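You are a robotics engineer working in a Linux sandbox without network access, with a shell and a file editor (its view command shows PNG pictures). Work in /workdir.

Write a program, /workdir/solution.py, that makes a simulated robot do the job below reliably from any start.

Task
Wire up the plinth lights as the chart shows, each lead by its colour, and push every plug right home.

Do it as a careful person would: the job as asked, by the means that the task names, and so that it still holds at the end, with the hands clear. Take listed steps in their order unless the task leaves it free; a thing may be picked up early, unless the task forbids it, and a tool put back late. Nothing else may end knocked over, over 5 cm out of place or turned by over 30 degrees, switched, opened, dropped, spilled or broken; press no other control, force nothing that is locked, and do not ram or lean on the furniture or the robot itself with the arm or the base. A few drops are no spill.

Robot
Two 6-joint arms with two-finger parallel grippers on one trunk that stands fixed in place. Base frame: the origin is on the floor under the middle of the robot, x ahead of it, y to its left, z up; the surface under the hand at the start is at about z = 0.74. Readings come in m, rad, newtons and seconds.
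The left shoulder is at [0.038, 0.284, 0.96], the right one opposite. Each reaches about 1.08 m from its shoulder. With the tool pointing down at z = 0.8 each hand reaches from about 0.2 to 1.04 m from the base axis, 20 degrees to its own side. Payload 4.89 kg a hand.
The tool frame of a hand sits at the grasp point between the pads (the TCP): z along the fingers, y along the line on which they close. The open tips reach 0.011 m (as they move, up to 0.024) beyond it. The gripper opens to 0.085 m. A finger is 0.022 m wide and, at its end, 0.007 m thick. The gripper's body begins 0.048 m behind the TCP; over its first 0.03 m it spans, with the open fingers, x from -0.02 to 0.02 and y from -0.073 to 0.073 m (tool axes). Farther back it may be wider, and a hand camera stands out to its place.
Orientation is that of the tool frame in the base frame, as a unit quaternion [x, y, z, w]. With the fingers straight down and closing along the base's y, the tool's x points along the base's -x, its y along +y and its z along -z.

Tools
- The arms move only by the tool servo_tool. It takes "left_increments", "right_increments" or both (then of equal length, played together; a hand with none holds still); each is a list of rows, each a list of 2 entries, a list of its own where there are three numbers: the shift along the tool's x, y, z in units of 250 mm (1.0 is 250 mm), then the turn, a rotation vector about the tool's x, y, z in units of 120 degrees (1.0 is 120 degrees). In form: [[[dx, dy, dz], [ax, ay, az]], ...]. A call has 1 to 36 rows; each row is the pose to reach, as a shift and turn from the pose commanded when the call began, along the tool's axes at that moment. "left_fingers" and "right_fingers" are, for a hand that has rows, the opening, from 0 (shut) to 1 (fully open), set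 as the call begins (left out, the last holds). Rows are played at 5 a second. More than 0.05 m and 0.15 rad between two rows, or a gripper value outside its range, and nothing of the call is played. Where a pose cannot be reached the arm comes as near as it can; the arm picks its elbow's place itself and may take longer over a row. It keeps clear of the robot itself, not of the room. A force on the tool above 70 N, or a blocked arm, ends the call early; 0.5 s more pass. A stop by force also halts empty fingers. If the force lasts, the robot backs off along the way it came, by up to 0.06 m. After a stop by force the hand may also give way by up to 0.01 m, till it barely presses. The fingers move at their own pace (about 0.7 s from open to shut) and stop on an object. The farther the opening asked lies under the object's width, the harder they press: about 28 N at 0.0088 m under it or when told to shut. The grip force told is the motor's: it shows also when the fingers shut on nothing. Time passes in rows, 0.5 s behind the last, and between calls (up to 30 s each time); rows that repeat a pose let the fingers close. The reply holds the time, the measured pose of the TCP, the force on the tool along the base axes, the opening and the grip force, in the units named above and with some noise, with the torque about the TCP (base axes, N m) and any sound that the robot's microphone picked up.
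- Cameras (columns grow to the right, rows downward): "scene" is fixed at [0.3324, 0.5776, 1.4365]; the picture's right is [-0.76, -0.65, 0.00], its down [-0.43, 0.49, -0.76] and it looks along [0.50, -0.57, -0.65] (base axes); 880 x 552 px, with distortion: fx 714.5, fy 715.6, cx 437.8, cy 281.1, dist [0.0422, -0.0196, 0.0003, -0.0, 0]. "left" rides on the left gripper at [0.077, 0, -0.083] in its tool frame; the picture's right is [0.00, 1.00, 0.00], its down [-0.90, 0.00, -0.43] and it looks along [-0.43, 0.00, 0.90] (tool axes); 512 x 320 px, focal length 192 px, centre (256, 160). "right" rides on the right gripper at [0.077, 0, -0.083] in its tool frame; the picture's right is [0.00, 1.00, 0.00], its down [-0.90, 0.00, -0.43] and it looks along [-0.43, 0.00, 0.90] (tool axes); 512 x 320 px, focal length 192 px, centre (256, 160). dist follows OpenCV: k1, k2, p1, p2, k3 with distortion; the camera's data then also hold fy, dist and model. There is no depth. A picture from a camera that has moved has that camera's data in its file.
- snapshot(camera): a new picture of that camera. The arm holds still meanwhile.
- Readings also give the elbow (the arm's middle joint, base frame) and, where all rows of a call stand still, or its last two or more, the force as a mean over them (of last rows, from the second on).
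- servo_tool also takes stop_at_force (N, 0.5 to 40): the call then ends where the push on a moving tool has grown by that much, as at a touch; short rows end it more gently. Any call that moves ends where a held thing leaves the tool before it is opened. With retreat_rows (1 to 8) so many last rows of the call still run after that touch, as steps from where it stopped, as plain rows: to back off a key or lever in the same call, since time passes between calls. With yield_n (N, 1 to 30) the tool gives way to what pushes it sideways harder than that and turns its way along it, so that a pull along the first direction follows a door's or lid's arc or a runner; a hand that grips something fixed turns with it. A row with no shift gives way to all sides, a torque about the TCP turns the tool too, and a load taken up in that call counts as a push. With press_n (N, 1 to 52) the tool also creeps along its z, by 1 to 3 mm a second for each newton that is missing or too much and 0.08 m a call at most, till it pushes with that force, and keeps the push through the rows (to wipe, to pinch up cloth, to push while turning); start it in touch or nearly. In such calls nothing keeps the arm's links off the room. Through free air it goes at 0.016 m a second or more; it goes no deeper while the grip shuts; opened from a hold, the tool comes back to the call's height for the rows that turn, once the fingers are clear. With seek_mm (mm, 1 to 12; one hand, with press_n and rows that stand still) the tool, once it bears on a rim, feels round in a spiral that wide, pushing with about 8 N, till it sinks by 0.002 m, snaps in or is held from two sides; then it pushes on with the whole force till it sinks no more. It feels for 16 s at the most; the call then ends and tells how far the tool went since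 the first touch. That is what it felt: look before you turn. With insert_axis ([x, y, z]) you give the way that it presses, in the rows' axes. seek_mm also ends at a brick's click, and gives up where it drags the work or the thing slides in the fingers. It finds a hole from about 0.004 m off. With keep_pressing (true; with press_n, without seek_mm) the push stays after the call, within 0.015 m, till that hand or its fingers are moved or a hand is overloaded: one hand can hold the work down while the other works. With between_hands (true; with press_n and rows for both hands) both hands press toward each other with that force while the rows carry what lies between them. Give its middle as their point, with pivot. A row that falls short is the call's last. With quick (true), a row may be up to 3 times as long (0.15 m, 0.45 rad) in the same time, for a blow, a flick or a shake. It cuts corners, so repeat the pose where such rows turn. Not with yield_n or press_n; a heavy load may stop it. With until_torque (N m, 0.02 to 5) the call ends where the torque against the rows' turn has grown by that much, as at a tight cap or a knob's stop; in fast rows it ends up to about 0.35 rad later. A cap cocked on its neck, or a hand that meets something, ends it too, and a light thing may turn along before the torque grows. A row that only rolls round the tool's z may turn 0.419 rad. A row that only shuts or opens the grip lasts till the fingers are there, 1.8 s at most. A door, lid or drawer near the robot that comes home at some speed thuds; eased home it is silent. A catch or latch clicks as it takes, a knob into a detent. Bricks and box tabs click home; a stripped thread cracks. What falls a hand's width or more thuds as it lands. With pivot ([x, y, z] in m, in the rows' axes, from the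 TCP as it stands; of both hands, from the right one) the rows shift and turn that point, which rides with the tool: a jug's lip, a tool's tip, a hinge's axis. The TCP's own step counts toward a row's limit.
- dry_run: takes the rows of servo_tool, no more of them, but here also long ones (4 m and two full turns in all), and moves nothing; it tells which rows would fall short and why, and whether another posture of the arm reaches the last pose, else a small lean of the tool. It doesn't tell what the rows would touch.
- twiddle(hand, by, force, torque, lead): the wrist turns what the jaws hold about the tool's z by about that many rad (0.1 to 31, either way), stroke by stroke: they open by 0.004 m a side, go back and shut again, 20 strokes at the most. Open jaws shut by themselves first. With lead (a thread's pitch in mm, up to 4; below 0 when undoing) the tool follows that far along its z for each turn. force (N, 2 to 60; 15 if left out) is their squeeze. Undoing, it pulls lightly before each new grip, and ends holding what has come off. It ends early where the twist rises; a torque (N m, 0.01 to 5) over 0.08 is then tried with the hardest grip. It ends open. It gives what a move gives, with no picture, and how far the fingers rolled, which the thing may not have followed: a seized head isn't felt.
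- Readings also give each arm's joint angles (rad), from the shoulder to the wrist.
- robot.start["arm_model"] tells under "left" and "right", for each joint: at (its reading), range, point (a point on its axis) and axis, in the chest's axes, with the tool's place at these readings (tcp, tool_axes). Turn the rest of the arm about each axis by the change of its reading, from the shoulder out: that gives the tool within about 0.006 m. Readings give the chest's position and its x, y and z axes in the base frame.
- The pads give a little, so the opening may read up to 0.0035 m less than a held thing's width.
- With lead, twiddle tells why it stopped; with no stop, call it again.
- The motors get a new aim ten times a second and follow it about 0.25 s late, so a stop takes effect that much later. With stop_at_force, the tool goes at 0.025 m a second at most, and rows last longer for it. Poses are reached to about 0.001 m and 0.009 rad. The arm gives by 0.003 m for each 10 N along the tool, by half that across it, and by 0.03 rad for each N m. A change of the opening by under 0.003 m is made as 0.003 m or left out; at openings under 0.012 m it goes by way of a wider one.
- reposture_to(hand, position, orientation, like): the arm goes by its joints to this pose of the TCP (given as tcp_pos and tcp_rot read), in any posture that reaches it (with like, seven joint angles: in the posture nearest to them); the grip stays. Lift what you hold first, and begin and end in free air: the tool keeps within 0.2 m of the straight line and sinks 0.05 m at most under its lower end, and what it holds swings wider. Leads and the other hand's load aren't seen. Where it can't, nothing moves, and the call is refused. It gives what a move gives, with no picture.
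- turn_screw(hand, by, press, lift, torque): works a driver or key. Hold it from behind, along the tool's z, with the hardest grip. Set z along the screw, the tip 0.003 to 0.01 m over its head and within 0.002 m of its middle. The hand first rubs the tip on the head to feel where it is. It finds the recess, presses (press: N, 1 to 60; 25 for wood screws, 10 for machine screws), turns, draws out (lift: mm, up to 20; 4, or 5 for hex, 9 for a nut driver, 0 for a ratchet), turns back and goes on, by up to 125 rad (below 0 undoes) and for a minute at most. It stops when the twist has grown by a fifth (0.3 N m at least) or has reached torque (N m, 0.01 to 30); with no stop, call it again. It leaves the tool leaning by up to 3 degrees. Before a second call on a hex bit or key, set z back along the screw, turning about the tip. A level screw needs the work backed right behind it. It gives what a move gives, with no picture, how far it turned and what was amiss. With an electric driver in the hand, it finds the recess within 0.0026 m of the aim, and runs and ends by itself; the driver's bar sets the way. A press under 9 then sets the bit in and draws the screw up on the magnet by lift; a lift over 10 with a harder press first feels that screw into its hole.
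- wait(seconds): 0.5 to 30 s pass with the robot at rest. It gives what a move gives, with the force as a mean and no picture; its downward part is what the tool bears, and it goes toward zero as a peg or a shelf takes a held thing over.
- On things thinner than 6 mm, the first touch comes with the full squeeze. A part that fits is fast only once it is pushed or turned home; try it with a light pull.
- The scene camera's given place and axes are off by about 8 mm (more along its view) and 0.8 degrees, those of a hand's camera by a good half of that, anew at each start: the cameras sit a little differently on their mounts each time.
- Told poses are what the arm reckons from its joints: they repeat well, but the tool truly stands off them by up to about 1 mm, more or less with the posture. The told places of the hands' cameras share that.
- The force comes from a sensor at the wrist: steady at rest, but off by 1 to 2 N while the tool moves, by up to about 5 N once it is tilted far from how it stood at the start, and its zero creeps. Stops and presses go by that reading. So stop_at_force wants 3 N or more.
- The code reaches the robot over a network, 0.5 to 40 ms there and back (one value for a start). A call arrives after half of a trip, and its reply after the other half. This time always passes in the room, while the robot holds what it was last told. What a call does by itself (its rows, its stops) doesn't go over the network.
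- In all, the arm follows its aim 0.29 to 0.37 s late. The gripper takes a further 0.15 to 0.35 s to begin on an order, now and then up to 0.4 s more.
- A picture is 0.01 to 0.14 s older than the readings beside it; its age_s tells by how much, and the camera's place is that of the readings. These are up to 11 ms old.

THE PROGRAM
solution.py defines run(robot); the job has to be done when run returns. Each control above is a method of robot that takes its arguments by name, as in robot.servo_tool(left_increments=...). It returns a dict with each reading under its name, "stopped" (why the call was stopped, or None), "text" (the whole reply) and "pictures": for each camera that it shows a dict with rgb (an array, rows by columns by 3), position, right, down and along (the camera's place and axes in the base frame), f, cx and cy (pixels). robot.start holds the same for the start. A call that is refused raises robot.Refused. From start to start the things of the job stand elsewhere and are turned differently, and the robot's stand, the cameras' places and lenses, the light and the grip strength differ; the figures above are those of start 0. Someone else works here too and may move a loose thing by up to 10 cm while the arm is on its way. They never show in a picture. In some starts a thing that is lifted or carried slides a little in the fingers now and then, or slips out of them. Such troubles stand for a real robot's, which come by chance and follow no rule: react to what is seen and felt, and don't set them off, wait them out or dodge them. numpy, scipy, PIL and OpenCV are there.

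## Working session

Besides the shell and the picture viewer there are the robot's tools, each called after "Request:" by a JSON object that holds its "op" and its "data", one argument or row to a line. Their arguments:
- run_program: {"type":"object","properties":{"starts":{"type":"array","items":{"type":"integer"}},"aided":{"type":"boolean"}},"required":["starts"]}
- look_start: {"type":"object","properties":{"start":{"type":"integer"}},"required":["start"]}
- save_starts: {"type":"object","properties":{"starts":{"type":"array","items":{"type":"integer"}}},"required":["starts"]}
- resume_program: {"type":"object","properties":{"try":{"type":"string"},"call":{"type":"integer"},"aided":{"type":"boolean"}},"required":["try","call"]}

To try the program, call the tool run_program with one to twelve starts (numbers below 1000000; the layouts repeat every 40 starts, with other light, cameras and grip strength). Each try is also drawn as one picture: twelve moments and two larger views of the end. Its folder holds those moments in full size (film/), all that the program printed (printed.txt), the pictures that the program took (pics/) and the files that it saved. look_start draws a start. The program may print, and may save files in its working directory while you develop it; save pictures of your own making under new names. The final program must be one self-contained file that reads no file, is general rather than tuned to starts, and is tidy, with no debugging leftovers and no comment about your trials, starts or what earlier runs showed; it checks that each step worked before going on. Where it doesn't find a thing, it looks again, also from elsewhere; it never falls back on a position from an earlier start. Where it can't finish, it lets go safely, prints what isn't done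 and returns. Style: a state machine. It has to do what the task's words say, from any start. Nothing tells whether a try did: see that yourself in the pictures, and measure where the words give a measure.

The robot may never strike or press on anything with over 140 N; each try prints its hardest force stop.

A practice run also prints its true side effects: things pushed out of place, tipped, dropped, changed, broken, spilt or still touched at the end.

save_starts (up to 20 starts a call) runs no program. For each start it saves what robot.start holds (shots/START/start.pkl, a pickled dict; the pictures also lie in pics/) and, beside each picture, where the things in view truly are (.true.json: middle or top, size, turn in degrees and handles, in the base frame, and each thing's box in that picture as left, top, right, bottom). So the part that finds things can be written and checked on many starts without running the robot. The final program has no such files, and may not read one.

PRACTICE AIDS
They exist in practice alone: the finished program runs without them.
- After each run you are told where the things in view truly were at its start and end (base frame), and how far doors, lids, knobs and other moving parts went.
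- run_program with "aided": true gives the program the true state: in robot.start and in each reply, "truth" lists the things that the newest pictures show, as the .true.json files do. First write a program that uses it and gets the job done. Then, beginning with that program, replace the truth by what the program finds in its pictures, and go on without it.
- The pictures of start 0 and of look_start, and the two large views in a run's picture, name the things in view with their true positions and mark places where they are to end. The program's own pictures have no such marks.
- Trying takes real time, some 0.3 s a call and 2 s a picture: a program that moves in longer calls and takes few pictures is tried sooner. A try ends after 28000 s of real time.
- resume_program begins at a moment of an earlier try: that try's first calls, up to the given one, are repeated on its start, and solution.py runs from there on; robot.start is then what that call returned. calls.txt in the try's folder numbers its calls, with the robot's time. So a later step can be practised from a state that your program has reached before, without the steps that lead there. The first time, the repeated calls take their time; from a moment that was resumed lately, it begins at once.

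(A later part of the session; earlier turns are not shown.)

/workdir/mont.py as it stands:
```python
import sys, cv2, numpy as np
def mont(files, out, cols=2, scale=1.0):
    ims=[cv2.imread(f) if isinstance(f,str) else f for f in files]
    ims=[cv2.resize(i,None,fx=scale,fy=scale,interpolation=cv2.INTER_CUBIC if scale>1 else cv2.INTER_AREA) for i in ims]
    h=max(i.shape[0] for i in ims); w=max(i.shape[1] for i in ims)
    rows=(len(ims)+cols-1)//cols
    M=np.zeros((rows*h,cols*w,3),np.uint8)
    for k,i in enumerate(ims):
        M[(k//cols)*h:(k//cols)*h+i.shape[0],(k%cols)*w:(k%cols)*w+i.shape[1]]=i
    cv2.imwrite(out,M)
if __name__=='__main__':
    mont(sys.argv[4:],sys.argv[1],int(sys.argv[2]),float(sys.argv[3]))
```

View /workdir/v/a.png

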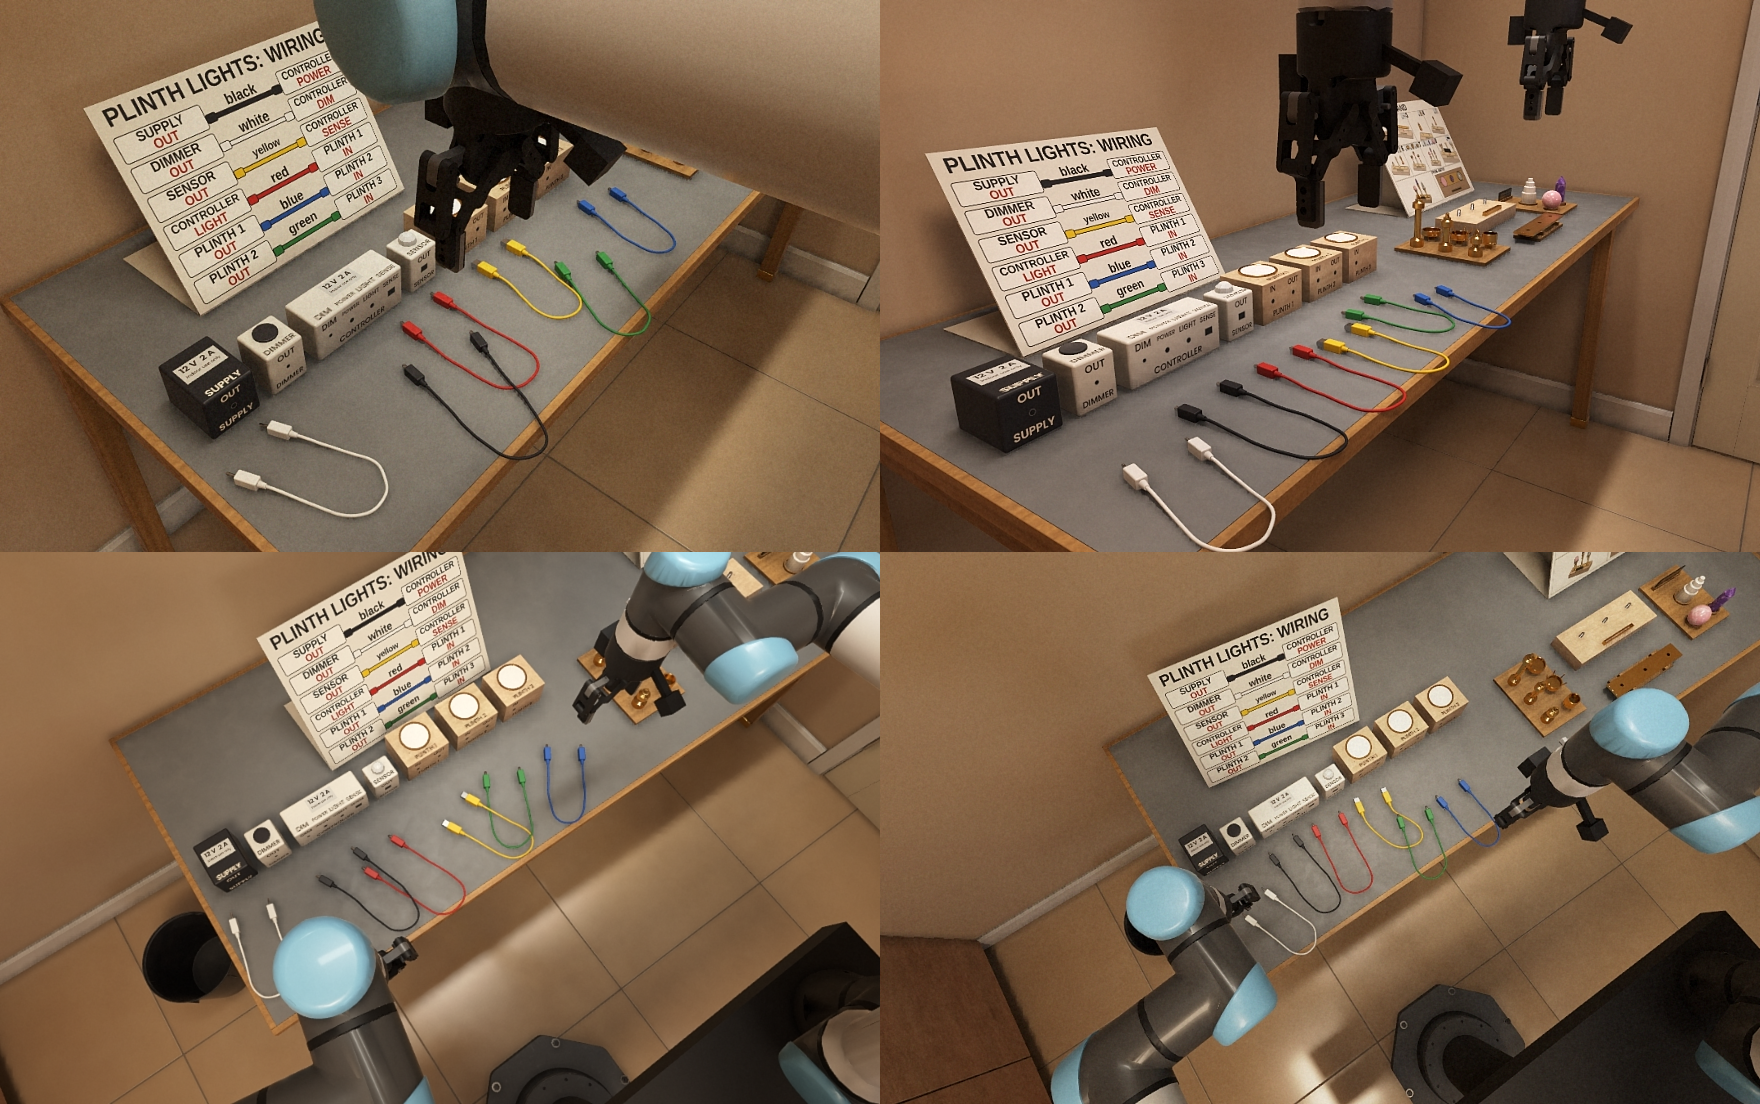

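View /workdir/v/b.png

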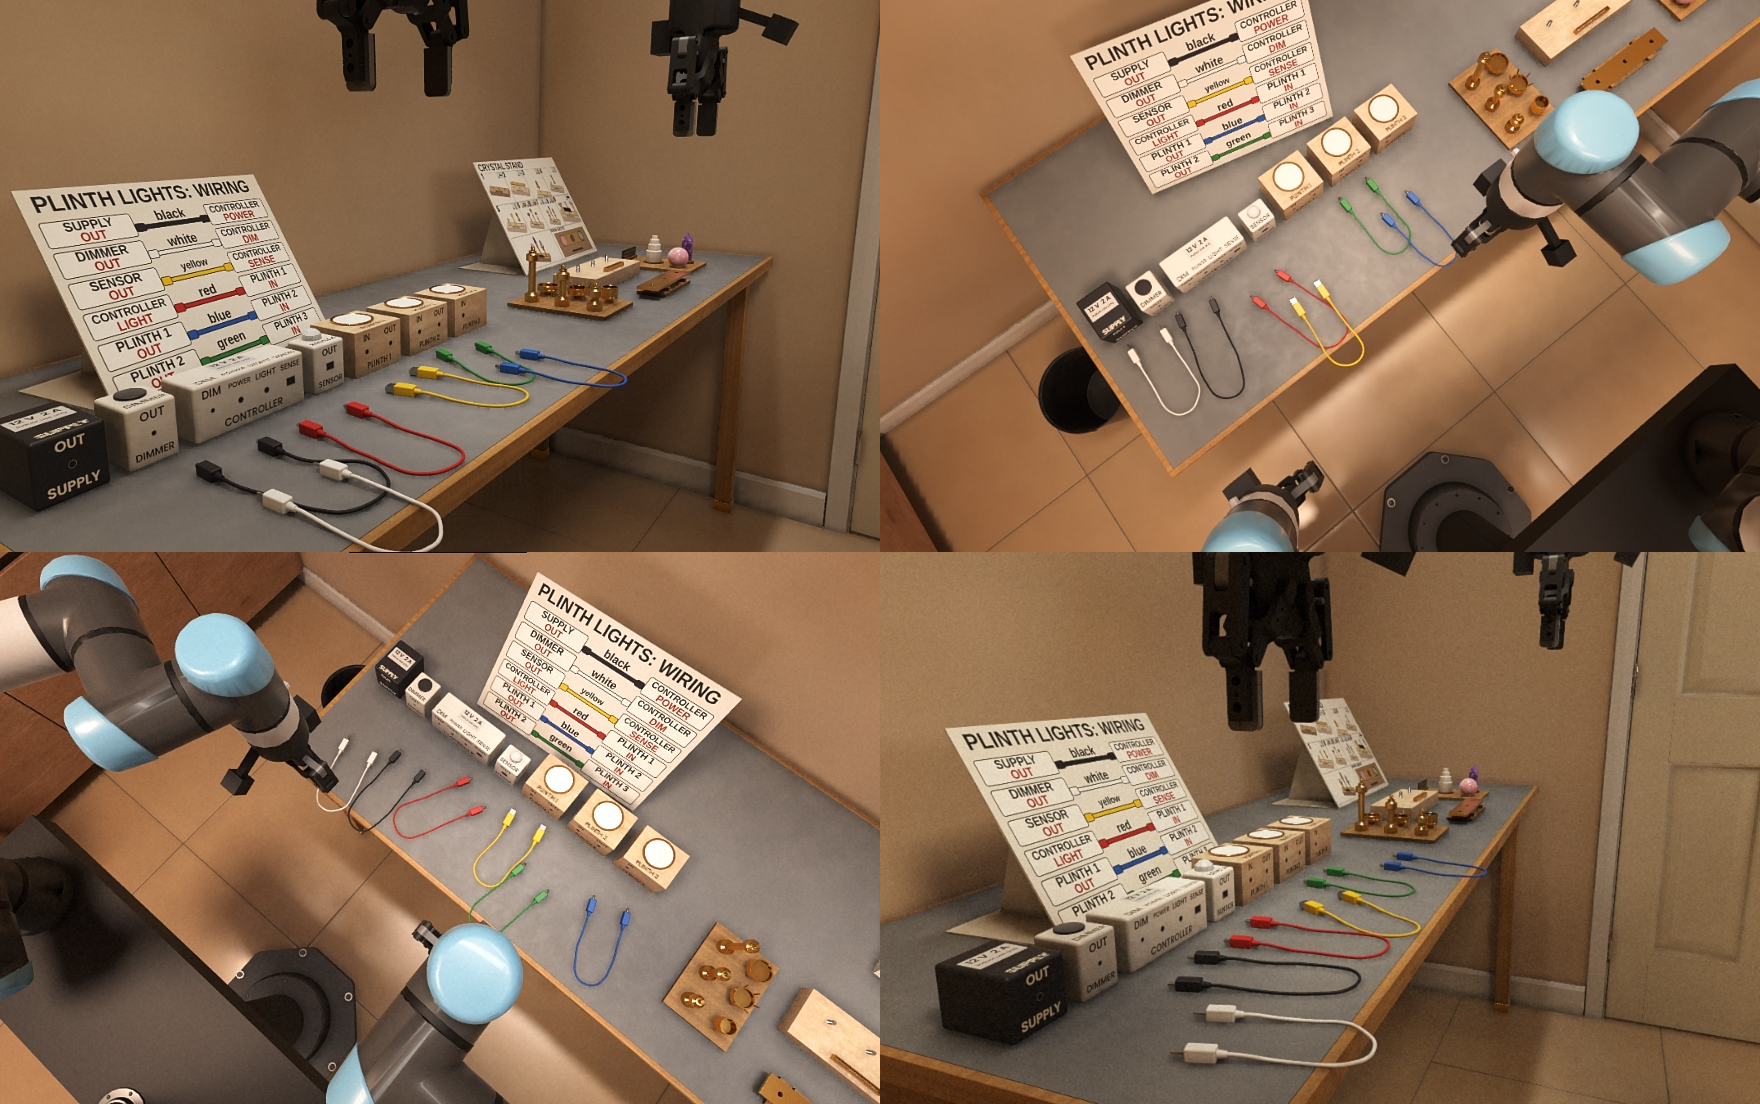

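View /workdir/v/c.png

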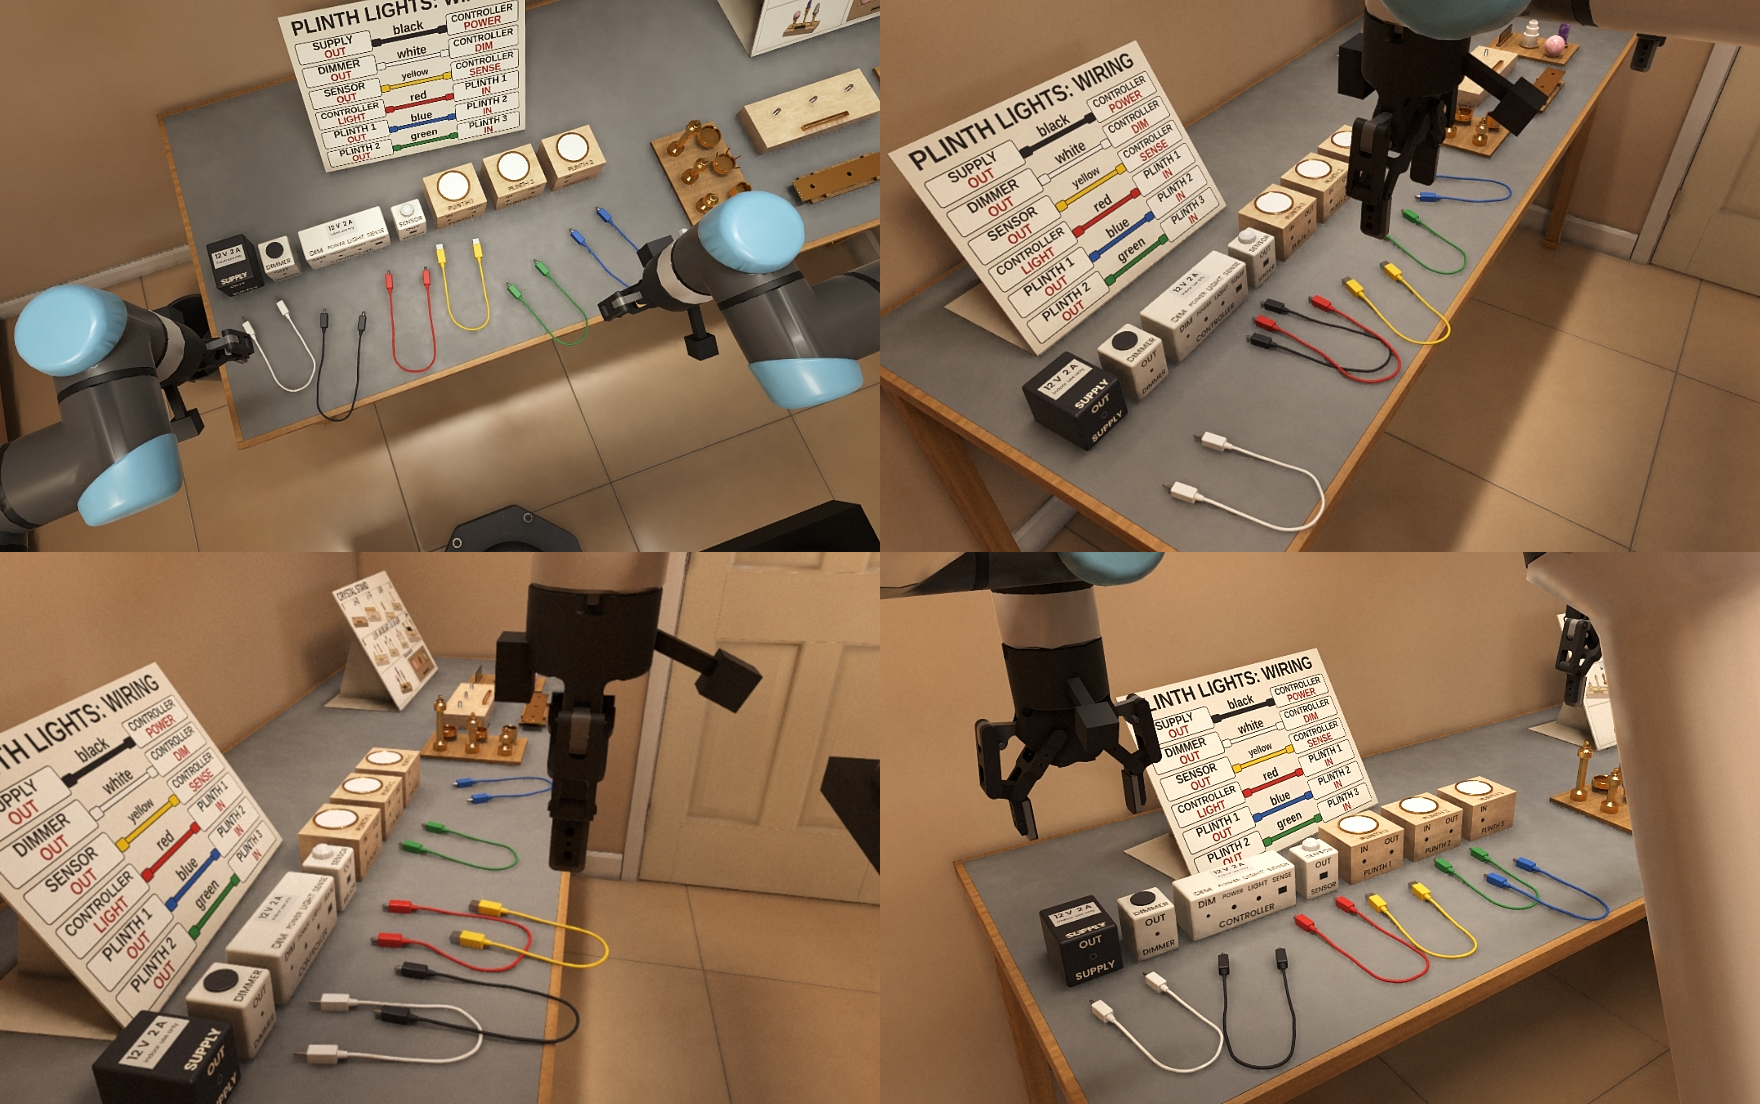

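```bash
cd /workdir; python3 mont.py v/a.png 3 0.72 shots/{12,13,14,15,16,17,18,19,20}/pics/000_scene.png; python3 mont.py v/b.png 3 0.72 shots/{21,22,23,24,25,26,27,28,29}/pics/000_scene.png
python3 - <<'E'
import json,pickle
names=set()
for s in range(30):
    d=pickle.load(open(f'shots/{s}/start.pkl','rb'))
    T={}
    for c in ['scene','left','right']:
        for t in json.load(open(f'shots/{s}/pics/000_{c}.true.json'))['things']:
            names.add(t['name'])
            if 'plug' in t['name']: T[(t['name'],tuple(t['centre']))]=t
    print(s,d['left_tcp_pos'],d['left_tcp_rot'],d['right_tcp_pos'],d['chest position'])
    print('   ',' '.join(f"{k[0][:3]}({k[1][0]:.2f},{k[1][1]:.2f},{k[1][2]:.3f},{t['yaw']:.0f}{'' if t['tilt']==90 else ','+str(t['tilt'])})" for k,t in sorted(T.items())))
print(names)
E
```

```text
0 [0.5953, 0.1983, 1.0948] [0.0, 1.0, 0.0, 0.0] [0.6315, -0.2363, 1.0401] [0.0, -0.0, 0.9598]
    bla(0.72,0.02,0.747,-112) bla(0.74,0.12,0.746,-98) blu(0.76,-0.41,0.746,-106) blu(0.78,-0.34,0.746,-106) red(0.80,0.07,0.746,-95) red(0.81,-0.01,0.746,-89) whi(0.78,0.36,0.746,-69) whi(0.81,0.29,0.746,-69) yel(0.80,-0.18,0.746,-91) yel(0.81,-0.10,0.746,-91)
1 [0.5983, 0.2403, 1.0143] [0.0, 1.0, 0.0, 0.0] [0.5861, -0.2514, 1.0596] [0.0001, -0.0, 0.96]
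    bla(0.80,0.24,0.746,-89) bla(0.80,0.17,0.746,-89) blu(0.74,-0.31,0.746,-113) blu(0.75,-0.25,0.746,-114) red(0.79,0.03,0.746,-93) red(0.80,0.10,0.746,-93) whi(0.74,0.29,0.746,-104) whi(0.76,0.36,0.746,-104) yel(0.77,-0.08,0.746,-91) yel(0.77,-0.01,0.746,-91)
2 [0.5236, 0.2005, 1.0702] [0.0, 1.0, 0.0, 0.0] [0.6739, -0.3348, 1.0445] [0.0002, 0.0002, 0.9599]
    bla(0.77,0.18,0.746,-64) bla(0.78,0.10,0.746,-71) blu(0.70,-0.40,0.746,-125) blu(0.74,-0.34,0.746,-125) red(0.73,0.10,0.746,-66) red(0.76,0.02,0.746,-67) whi(0.78,0.29,0.746,-102) whi(0.79,0.36,0.746,-102) yel(0.72,-0.09,0.746,-64) yel(0.75,-0.15,0.747,-65)
3 [0.6977, 0.3243, 1.022] [0.0, 1.0, 0.0, 0.0] [0.573, -0.2002, 1.055] [-0.0001, 0.0, 0.9599]
    bla(0.80,0.19,0.746,-84) bla(0.81,0.12,0.746,-84) blu(0.69,-0.23,0.746,-87) blu(0.70,-0.30,0.746,-87) red(0.79,-0.00,0.746,-98) red(0.80,0.07,0.746,-98) whi(0.71,0.31,0.746,-69) whi(0.74,0.24,0.746,-69) yel(0.78,-0.12,0.746,-102) yel(0.80,-0.05,0.746,-102)
4 [0.6168, 0.2313, 1.1098] [0.0, 1.0, 0.0, 0.0] [0.5223, -0.2027, 1.0744] [0.0002, 0.0, 0.9601]
    bla(0.83,0.20,0.746,-95) bla(0.84,0.27,0.746,-95) blu(0.74,-0.16,0.746,-84) blu(0.75,-0.23,0.746,-84) red(0.82,0.07,0.746,-94) red(0.83,0.14,0.746,-94) whi(0.74,0.20,0.747,-90,89) whi(0.74,0.27,0.746,-90) yel(0.82,-0.01,0.746,-78) yel(0.83,-0.08,0.746,-78)
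5 [0.5151, 0.2217, 1.0661] [-0.004, 1.0, 0.0, -0.002] [0.6198, -0.2418, 1.0626] [0.0001, -0.0002, 0.9599]
    bla(0.85,0.15,0.746,-103) bla(0.86,0.22,0.746,-103) blu(0.78,-0.24,0.747,-84,89) blu(0.78,-0.31,0.746,-85) red(0.80,0.07,0.746,-76) red(0.81,0.00,0.746,-70) whi(0.86,0.26,0.746,-94) whi(0.86,0.33,0.746,-94) yel(0.74,-0.04,0.746,-93) yel(0.74,0.02,0.746,-94)
6 [0.5545, 0.0808, 1.0703] [0.0, 1.0, 0.0, 0.0] [0.4835, -0.2836, 1.0764] [-0.0001, 0.0001, 0.96]
    bla(0.74,0.02,0.746,-90) bla(0.74,0.10,0.746,-90) blu(0.75,-0.43,0.746,-71) blu(0.78,-0.50,0.746,-71) red(0.76,-0.12,0.746,-117) red(0.79,-0.06,0.746,-117) whi(0.69,0.20,0.746,-76) whi(0.71,0.13,0.746,-76) yel(0.79,-0.19,0.746,-80) yel(0.80,-0.26,0.746,-80)
7 [0.6479, 0.3274, 1.0402] [-0.001, 1.0, 0.0, 0.0] [0.5158, -0.219, 1.1087] [0.0001, 0.0, 0.96]
    bla(0.82,0.19,0.746,-73) bla(0.85,0.12,0.746,-73) blu(0.76,-0.41,0.746,-91) blu(0.76,-0.34,0.746,-91) red(0.83,0.07,0.746,-82) red(0.84,-0.01,0.746,-82) whi(0.74,0.31,0.746,-73) whi(0.76,0.24,0.746,-73) yel(0.77,-0.15,0.746,-118) yel(0.80,-0.09,0.746,-118)
8 [0.6714, 0.3172, 1.0336] [0.0, 1.0, 0.0, 0.0] [0.5626, -0.2695, 1.0188] [-0.0001, 0.0, 0.96]
    bla(0.72,0.13,0.746,-115) bla(0.75,0.19,0.746,-108) blu(0.75,-0.33,0.746,-69) blu(0.77,-0.39,0.746,-69) red(0.77,-0.02,0.746,-103) red(0.79,0.05,0.746,-103) whi(0.79,0.33,0.746,-77) whi(0.80,0.26,0.746,-77) yel(0.79,-0.13,0.746,-100) yel(0.80,-0.06,0.746,-100)
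9 [0.6147, 0.2301, 1.104] [0.001, 1.0, -0.001, 0.001] [0.5046, -0.2436, 1.0899] [0.0001, -0.0001, 0.9601]
    bla(0.83,0.15,0.746,-82) bla(0.86,0.08,0.746,-84) blu(0.79,-0.30,0.746,-62) blu(0.82,-0.37,0.746,-62) red(0.80,0.04,0.746,-95) red(0.85,0.12,0.746,-90) whi(0.78,0.39,0.746,-79) whi(0.79,0.31,0.746,-79) yel(0.75,-0.08,0.746,-116) yel(0.78,-0.02,0.746,-116)
10 [0.5857, 0.2691, 1.0219] [0.0, 1.0, 0.0, 0.0] [0.5739, -0.2871, 1.1095] [0.0001, 0.0, 0.96]
    bla(0.74,0.11,0.746,-91) bla(0.74,0.18,0.747,-92) blu(0.74,-0.36,0.746,-59) blu(0.78,-0.43,0.746,-59) red(0.78,0.06,0.746,-84) red(0.79,-0.01,0.746,-84) whi(0.80,0.24,0.746,-79) whi(0.81,0.17,0.746,-79) yel(0.68,-0.03,0.746,-98) yel(0.69,0.04,0.747,-98,89)
11 [0.7007, 0.3388, 1.0287] [0.0, 1.0, 0.0, 0.0] [0.6519, -0.3012, 1.0405] [-0.0001, 0.0, 0.9601]
    bla(0.75,0.11,0.746,-116) bla(0.78,0.18,0.746,-116) blu(0.73,-0.25,0.747,-83,89) blu(0.74,-0.32,0.746,-83) red(0.80,0.05,0.746,-85) red(0.81,-0.03,0.746,-85) whi(0.79,0.33,0.746,-78) whi(0.80,0.26,0.746,-78) yel(0.78,-0.14,0.746,-98) yel(0.79,-0.07,0.746,-98)
12 [0.6319, 0.3089, 1.0293] [0.0, 1.0, 0.0, 0.0] [0.5819, -0.2041, 1.0144] [-0.0001, 0.0001, 0.96]
    bla(0.74,0.08,0.746,-100) bla(0.75,0.15,0.746,-100) blu(0.70,-0.18,0.746,-89) blu(0.71,-0.25,0.746,-89) red(0.80,0.04,0.746,-100) red(0.81,0.11,0.746,-100) whi(0.76,0.40,0.746,-64) whi(0.79,0.33,0.746,-64) yel(0.81,-0.06,0.746,-87) yel(0.81,-0.13,0.746,-87)
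13 [0.6817, 0.2905, 1.0047] [0.0, 1.0, 0.0, 0.0] [0.6782, -0.2966, 1.0341] [-0.0001, -0.0001, 0.9599]
    bla(0.83,0.17,0.746,-92) bla(0.83,0.24,0.746,-92) blu(0.80,-0.34,0.746,-109) blu(0.83,-0.27,0.746,-109) red(0.80,0.07,0.746,-90) red(0.80,0.14,0.746,-90) whi(0.78,0.32,0.746,-100) whi(0.79,0.39,0.746,-100) yel(0.80,-0.01,0.746,-70) yel(0.82,-0.08,0.746,-70)
14 [0.5199, 0.2095, 1.113] [0.0, 1.0, 0.0, 0.0] [0.6544, -0.2288, 1.0039] [0.0001, 0.0002, 0.96]
    bla(0.77,0.10,0.746,-84) bla(0.78,0.17,0.746,-75) blu(0.77,-0.31,0.746,-70) blu(0.80,-0.38,0.746,-70) red(0.79,-0.02,0.746,-104) red(0.81,0.05,0.746,-92) whi(0.70,0.26,0.746,-121) whi(0.74,0.32,0.746,-121) yel(0.76,-0.14,0.746,-98) yel(0.77,-0.07,0.746,-98)
15 [0.5924, 0.2809, 1.0612] [0.0, 1.0, 0.0, 0.0] [0.6004, -0.1976, 1.025] [-0.0001, -0.0, 0.96]
    bla(0.77,0.15,0.746,-115) bla(0.80,0.22,0.746,-114) blu(0.84,-0.18,0.746,-80) blu(0.86,-0.25,0.746,-80) red(0.83,0.03,0.746,-104) red(0.85,0.10,0.746,-104) whi(0.76,0.28,0.746,-91) whi(0.76,0.35,0.746,-88) yel(0.81,-0.01,0.746,-62) yel(0.86,-0.07,0.746,-67)
16 [0.6, 0.2842, 1.0268] [0.0, 1.0, 0.0, 0.0] [0.6515, -0.2354, 1.0935] [0.0001, 0.0, 0.9599]
    bla(0.79,0.26,0.746,-79) bla(0.81,0.18,0.746,-79) blu(0.84,-0.30,0.746,-74) blu(0.86,-0.37,0.746,-74) red(0.80,0.13,0.746,-51) red(0.84,0.07,0.746,-58) whi(0.79,0.39,0.746,-59) whi(0.82,0.33,0.746,-59) yel(0.78,-0.06,0.746,-112) yel(0.84,0.01,0.747,-112,89)
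17 [0.6789, 0.2171, 1.0156] [0.0, 1.0, 0.0, 0.0] [0.6521, -0.3414, 1.04] [0.0, 0.0, 0.9601]
    bla(0.74,0.18,0.746,-77) bla(0.76,0.11,0.746,-77) blu(0.80,-0.41,0.746,-100) blu(0.81,-0.33,0.746,-100) red(0.75,0.07,0.746,-87) red(0.75,-0.00,0.746,-87) whi(0.70,0.31,0.746,-80) whi(0.71,0.24,0.746,-80) yel(0.75,-0.04,0.746,-79) yel(0.77,-0.11,0.746,-79)
18 [0.6442, 0.3246, 1.038] [0.0, 1.0, 0.0, 0.0] [0.6802, -0.3404, 1.0834] [-0.0001, -0.0001, 0.96]
    bla(0.79,0.17,0.746,-88) bla(0.79,0.10,0.746,-88) blu(0.73,-0.41,0.746,-117) blu(0.77,-0.35,0.746,-117) red(0.80,0.06,0.746,-96) red(0.81,0.13,0.746,-96) whi(0.74,0.30,0.746,-64) whi(0.78,0.23,0.746,-64) yel(0.76,-0.05,0.746,-59) yel(0.79,-0.11,0.746,-60)
19 [0.5761, 0.1572, 1.0196] [0.0, 1.0, 0.001, -0.001] [0.5525, -0.3422, 1.034] [-0.0, 0.0001, 0.9599]
    bla(0.74,0.07,0.746,-112) bla(0.76,0.13,0.746,-112) blu(0.75,-0.47,0.746,-94) blu(0.75,-0.40,0.746,-94) red(0.74,-0.01,0.746,-66) red(0.74,-0.07,0.746,-66) whi(0.79,0.27,0.746,-82) whi(0.80,0.20,0.746,-82) yel(0.78,-0.19,0.746,-96) yel(0.79,-0.12,0.746,-91)
20 [0.5223, 0.2022, 1.011] [0.001, 1.0, -0.001, -0.001] [0.5641, -0.2789, 1.0304] [-0.0002, -0.0001, 0.9601]
    bla(0.74,0.19,0.746,-80) bla(0.76,0.12,0.746,-80) blu(0.77,-0.34,0.746,-70) blu(0.79,-0.40,0.746,-70) red(0.78,-0.01,0.746,-103) red(0.79,0.06,0.746,-103) whi(0.78,0.30,0.746,-76) whi(0.80,0.23,0.746,-76) yel(0.79,-0.06,0.746,-72) yel(0.81,-0.13,0.746,-72)
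21 [0.5973, 0.1772, 1.0556] [0.0, 1.0, 0.0, 0.0] [0.5961, -0.2969, 1.0944] [0.0002, -0.0, 0.9601]
    bla(0.72,0.17,0.746,-61) bla(0.76,0.11,0.746,-61) blu(0.70,-0.31,0.746,-79) blu(0.71,-0.39,0.746,-79) red(0.81,-0.02,0.746,-96) red(0.82,0.05,0.746,-90) whi(0.69,0.30,0.746,-60) whi(0.72,0.24,0.746,-60) yel(0.73,-0.14,0.746,-112) yel(0.76,-0.08,0.746,-106)
22 [0.5946, 0.2581, 1.0653] [0.0, 1.0, 0.0, 0.0] [0.6567, -0.2885, 1.0825] [-0.0001, 0.0002, 0.96]
    bla(0.79,0.13,0.746,-105) bla(0.81,0.20,0.746,-105) blu(0.68,-0.33,0.746,-76) blu(0.70,-0.40,0.746,-76) red(0.76,0.05,0.746,-88) red(0.77,-0.03,0.746,-88) whi(0.72,0.27,0.746,-100) whi(0.73,0.34,0.746,-100) yel(0.79,-0.13,0.746,-103) yel(0.81,-0.06,0.746,-103)
23 [0.655, 0.2661, 1.052] [0.0, 1.0, 0.0, 0.0] [0.5662, -0.1853, 1.0577] [-0.0001, 0.0002, 0.96]
    bla(0.82,0.12,0.746,-90) bla(0.84,0.19,0.746,-88) blu(0.76,-0.40,0.746,-104) blu(0.77,-0.33,0.746,-104) red(0.81,0.01,0.746,-107) red(0.83,0.08,0.746,-103) whi(0.82,0.23,0.746,-90) whi(0.82,0.30,0.746,-90) yel(0.77,-0.06,0.746,-87) yel(0.78,-0.13,0.747,-85)
24 [0.6855, 0.2364, 1.0396] [0.0, 1.0, 0.0, 0.0] [0.6063, -0.3309, 1.0111] [0.0001, -0.0001, 0.96]
    bla(0.74,0.12,0.746,-98) bla(0.75,0.19,0.746,-98) blu(0.74,-0.36,0.746,-67) blu(0.77,-0.43,0.746,-67) red(0.80,0.00,0.746,-95) red(0.81,0.07,0.746,-95) whi(0.74,0.25,0.746,-96) whi(0.75,0.32,0.746,-96) yel(0.79,-0.10,0.746,-70) yel(0.81,-0.17,0.746,-70)
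25 [0.5171, 0.2162, 1.1002] [0.001, 1.0, 0.0, 0.001] [0.5518, -0.2822, 1.0233] [-0.0001, -0.0001, 0.9602]
    bla(0.76,0.17,0.746,-78) bla(0.78,0.10,0.746,-78) blu(0.79,-0.38,0.746,-82) blu(0.80,-0.45,0.746,-82) red(0.74,0.03,0.746,-65) red(0.77,-0.04,0.746,-64) whi(0.80,0.29,0.746,-87) whi(0.81,0.22,0.746,-87) yel(0.69,-0.10,0.746,-90) yel(0.69,-0.04,0.746,-88)
26 [0.6618, 0.435, 1.0632] [0.0, 1.0, 0.0, 0.001] [0.6556, -0.25, 1.0779] [-0.0001, 0.0002, 0.9599]
    bla(0.73,0.30,0.746,-70) bla(0.76,0.23,0.746,-70) blu(0.67,-0.24,0.746,-64) blu(0.70,-0.31,0.746,-64) red(0.76,0.09,0.746,-91) red(0.76,0.17,0.746,-91) whi(0.73,0.44,0.746,-83) whi(0.74,0.37,0.746,-83) yel(0.74,-0.01,0.746,-93) yel(0.75,0.06,0.746,-93)
27 [0.5209, 0.2083, 1.0794] [-0.001, 1.0, -0.001, -0.001] [0.6063, -0.341, 1.0162] [-0.0, -0.0, 0.9601]
    bla(0.78,0.07,0.746,-108) bla(0.81,0.14,0.746,-108) blu(0.76,-0.42,0.746,-58) blu(0.80,-0.48,0.746,-58) red(0.78,-0.00,0.746,-69) red(0.81,-0.07,0.746,-69) whi(0.71,0.21,0.746,-123) whi(0.75,0.27,0.746,-123) yel(0.80,-0.20,0.746,-92) yel(0.81,-0.12,0.746,-92)
28 [0.5311, 0.1792, 1.1081] [0.0, 1.0, 0.0, 0.0] [0.6776, -0.314, 1.0577] [0.0001, 0.0001, 0.9599]
    bla(0.78,0.14,0.746,-87) bla(0.78,0.07,0.746,-87) blu(0.75,-0.36,0.746,-71) blu(0.77,-0.43,0.746,-71) red(0.79,0.01,0.746,-80) red(0.80,-0.05,0.746,-83) whi(0.77,0.29,0.746,-78) whi(0.78,0.23,0.746,-78) yel(0.76,-0.19,0.746,-115) yel(0.79,-0.13,0.746,-115)
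29 [0.5173, 0.2159, 1.0841] [0.0, 1.0, 0.0, 0.0] [0.5928, -0.1735, 1.0711] [-0.0001, -0.0, 0.96]
    bla(0.81,0.21,0.746,-91) bla(0.81,0.28,0.746,-91) blu(0.79,-0.27,0.746,-63) blu(0.82,-0.34,0.746,-63) red(0.73,0.14,0.746,-90) red(0.73,0.21,0.746,-90) whi(0.74,0.25,0.746,-91) whi(0.74,0.32,0.746,-91) yel(0.80,0.02,0.746,-78) yel(0.81,-0.05,0.746,-77)
{'black plug', 'white plug', 'green lead', 'yellow lead', 'red lead', 'black lead', 'white lead', 'yellow plug', 'blue plug', 'blue lead', 'red plug'}
```

View /workdir/v/a.png

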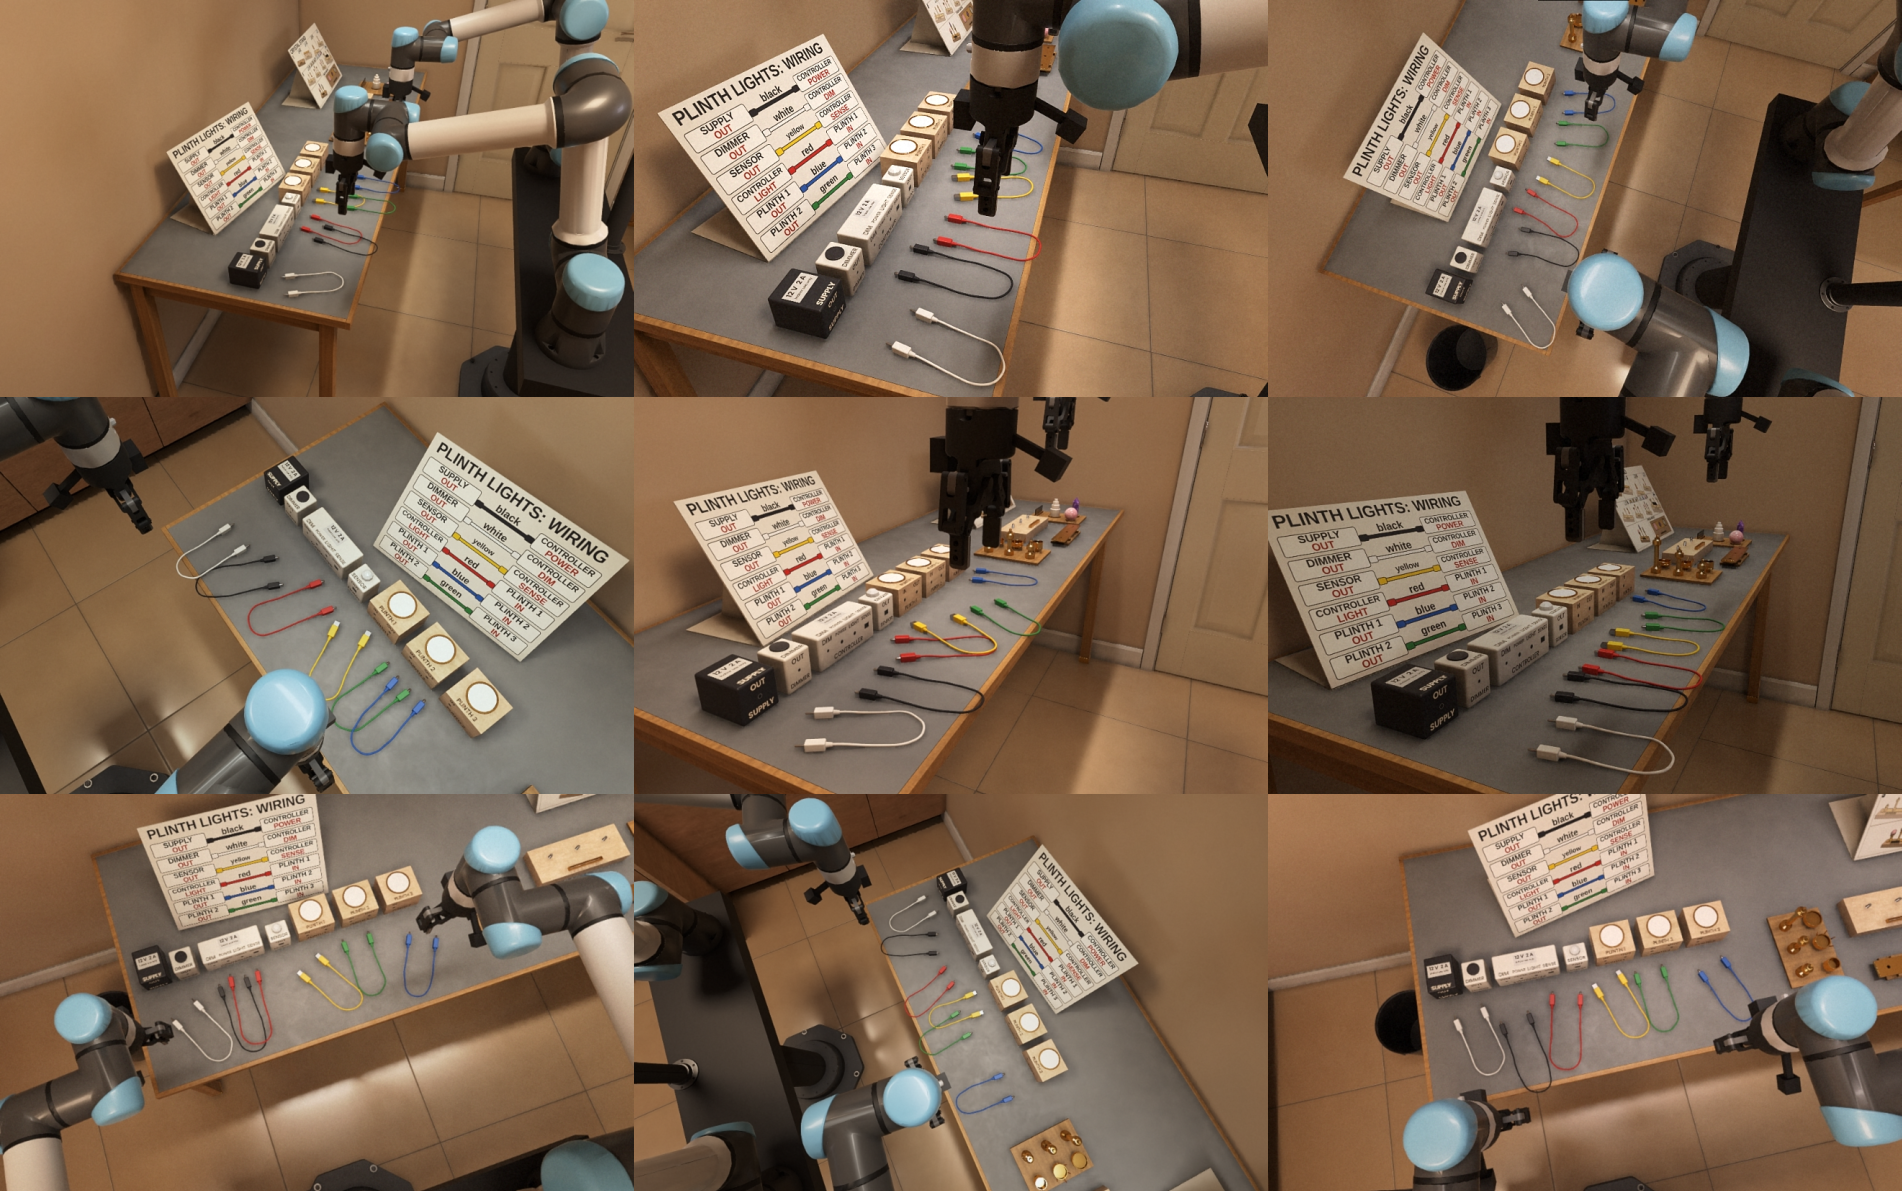

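View /workdir/v/b.png

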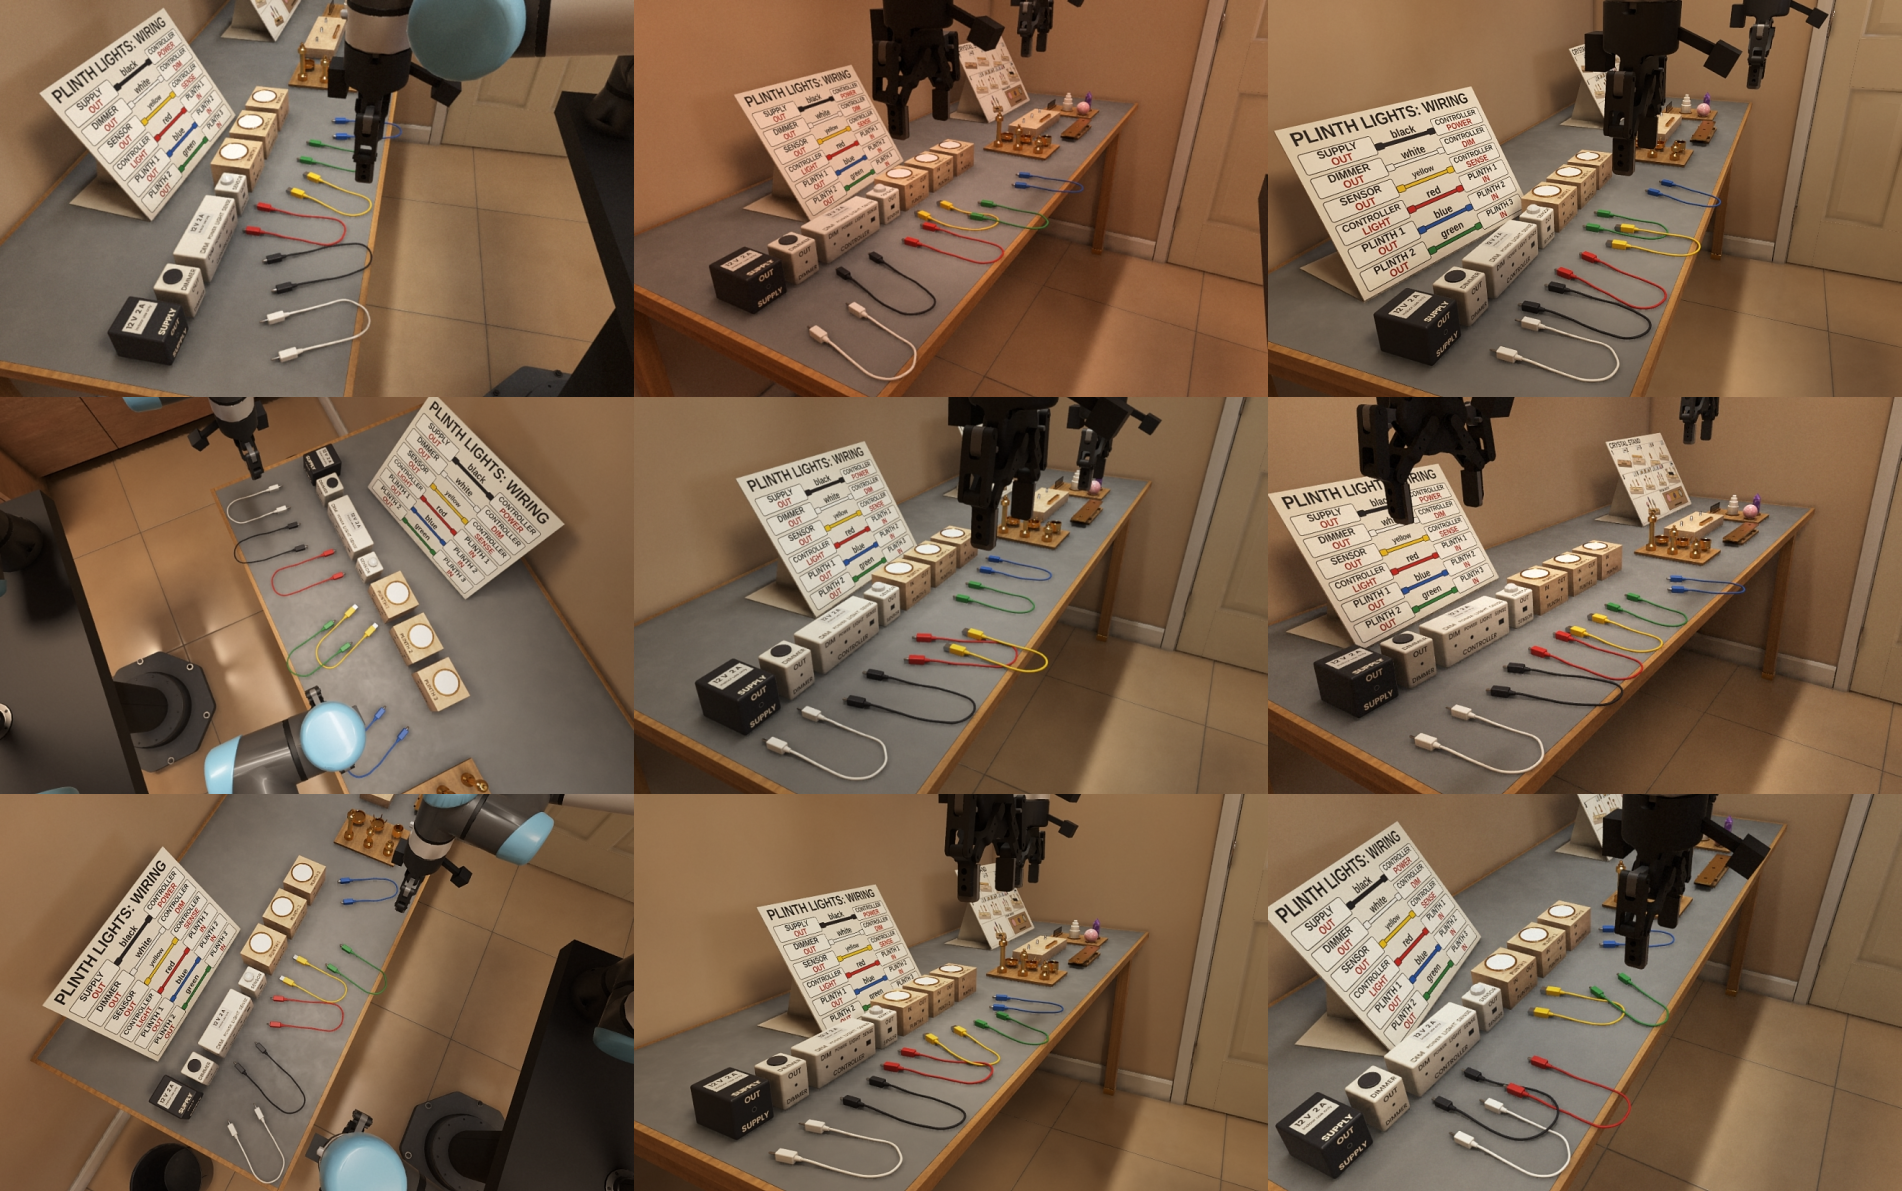

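```bash
cd /workdir; cat > solution.py <<'E'
import numpy as np, pickle, time
from scipy.spatial.transform import Rotation as Rot

DOWN = np.array([[-1.,0,0],[0,1,0],[0,0,-1]])
def orient(yaw=0., pitch=0.):
    return Rot.from_euler('z',yaw).as_matrix() @ Rot.from_euler('y',-pitch).as_matrix() @ DOWN

class B:
    def __init__(s, robot):
        s.r=robot; s.last=robot.start; s.n=0
    def pose(s,h):
        return np.array(s.last[h+'_tcp_pos']), Rot.from_quat(s.last[h+'_tcp_rot']).as_matrix()
    def move(s,h,p,R,step=0.04,fingers=None,**kw):
        p0,R0=s.pose(h)
        d=R0.T@(np.array(p)-p0); rv=Rot.from_matrix(R0.T@R).as_rotvec()
        n=int(max(1,np.ceil(np.linalg.norm(d)/step),np.ceil(np.linalg.norm(rv)/0.12)))
        rows=[[list(d*k/n/0.25),list(rv*k/n/np.radians(120))] for k in range(1,n+1)]
        rows.append(rows[-1])
        a={h+'_increments':rows}
        if fingers is not None: a[h+'_fingers']=fingers
        t=time.time()
        s.last=s.r.servo_tool(**a,**kw)
        print('move',h,np.round(p,4),'->',s.last[h+'_tcp_pos'],s.last[h+'_tcp_rot'],s.last['stopped'],list(s.last.get('pictures',{})),s.last['time_s'],round(time.time()-t,2))
    def snap(s,c):
        r=s.r.snapshot(camera=c)
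        s.n+=1
        pickle.dump(r,open(f'snap{s.n:03d}.pkl','wb'))
        return r

def run(robot):
    b=B(robot)
    b.move('right',[0.55,-0.5,1.0],orient())
    print(b.last['text'])
    b.move('left',[0.76,0.25,0.95],orient())
    r=b.snap('left'); print(r['text'], r.keys())
    for y in [0.3,0.2,0.1,0.0]:
        b.move('left',[0.83,y,0.81],orient(0,0.4))
        b.snap('left')
    b.move('left',[0.80,0.293,0.80],orient(0.36,0))
    b.snap('left')
    b.move('left',[0.80,0.066,0.80],orient(0,0))
    b.snap('left')
    b.move('left',[0.6,0.5,1.0],orient(0,0))
    b.move('right',[0.76,-0.2,0.95],orient())
    b.snap('right')
    for y in [-0.05,-0.15,-0.25,-0.35]:
        b.move('right',[0.83,y,0.81],orient(0,0.4))
        b.snap('right')
    b.move('right',[0.80,-0.104,0.79],orient(0,0))
    b.snap('right')
    b.move('right',[0.80,-0.104,0.79],orient(0,0),fingers=0.3)
    b.snap('right')
    b.move('right',[0.80,-0.14,0.81],orient(0,-0.6),fingers=1)
    b.snap('right')
    b.move('right',[0.55,-0.5,1.0],orient())
    b.snap('scene')
E
```

```text
(no output)
```

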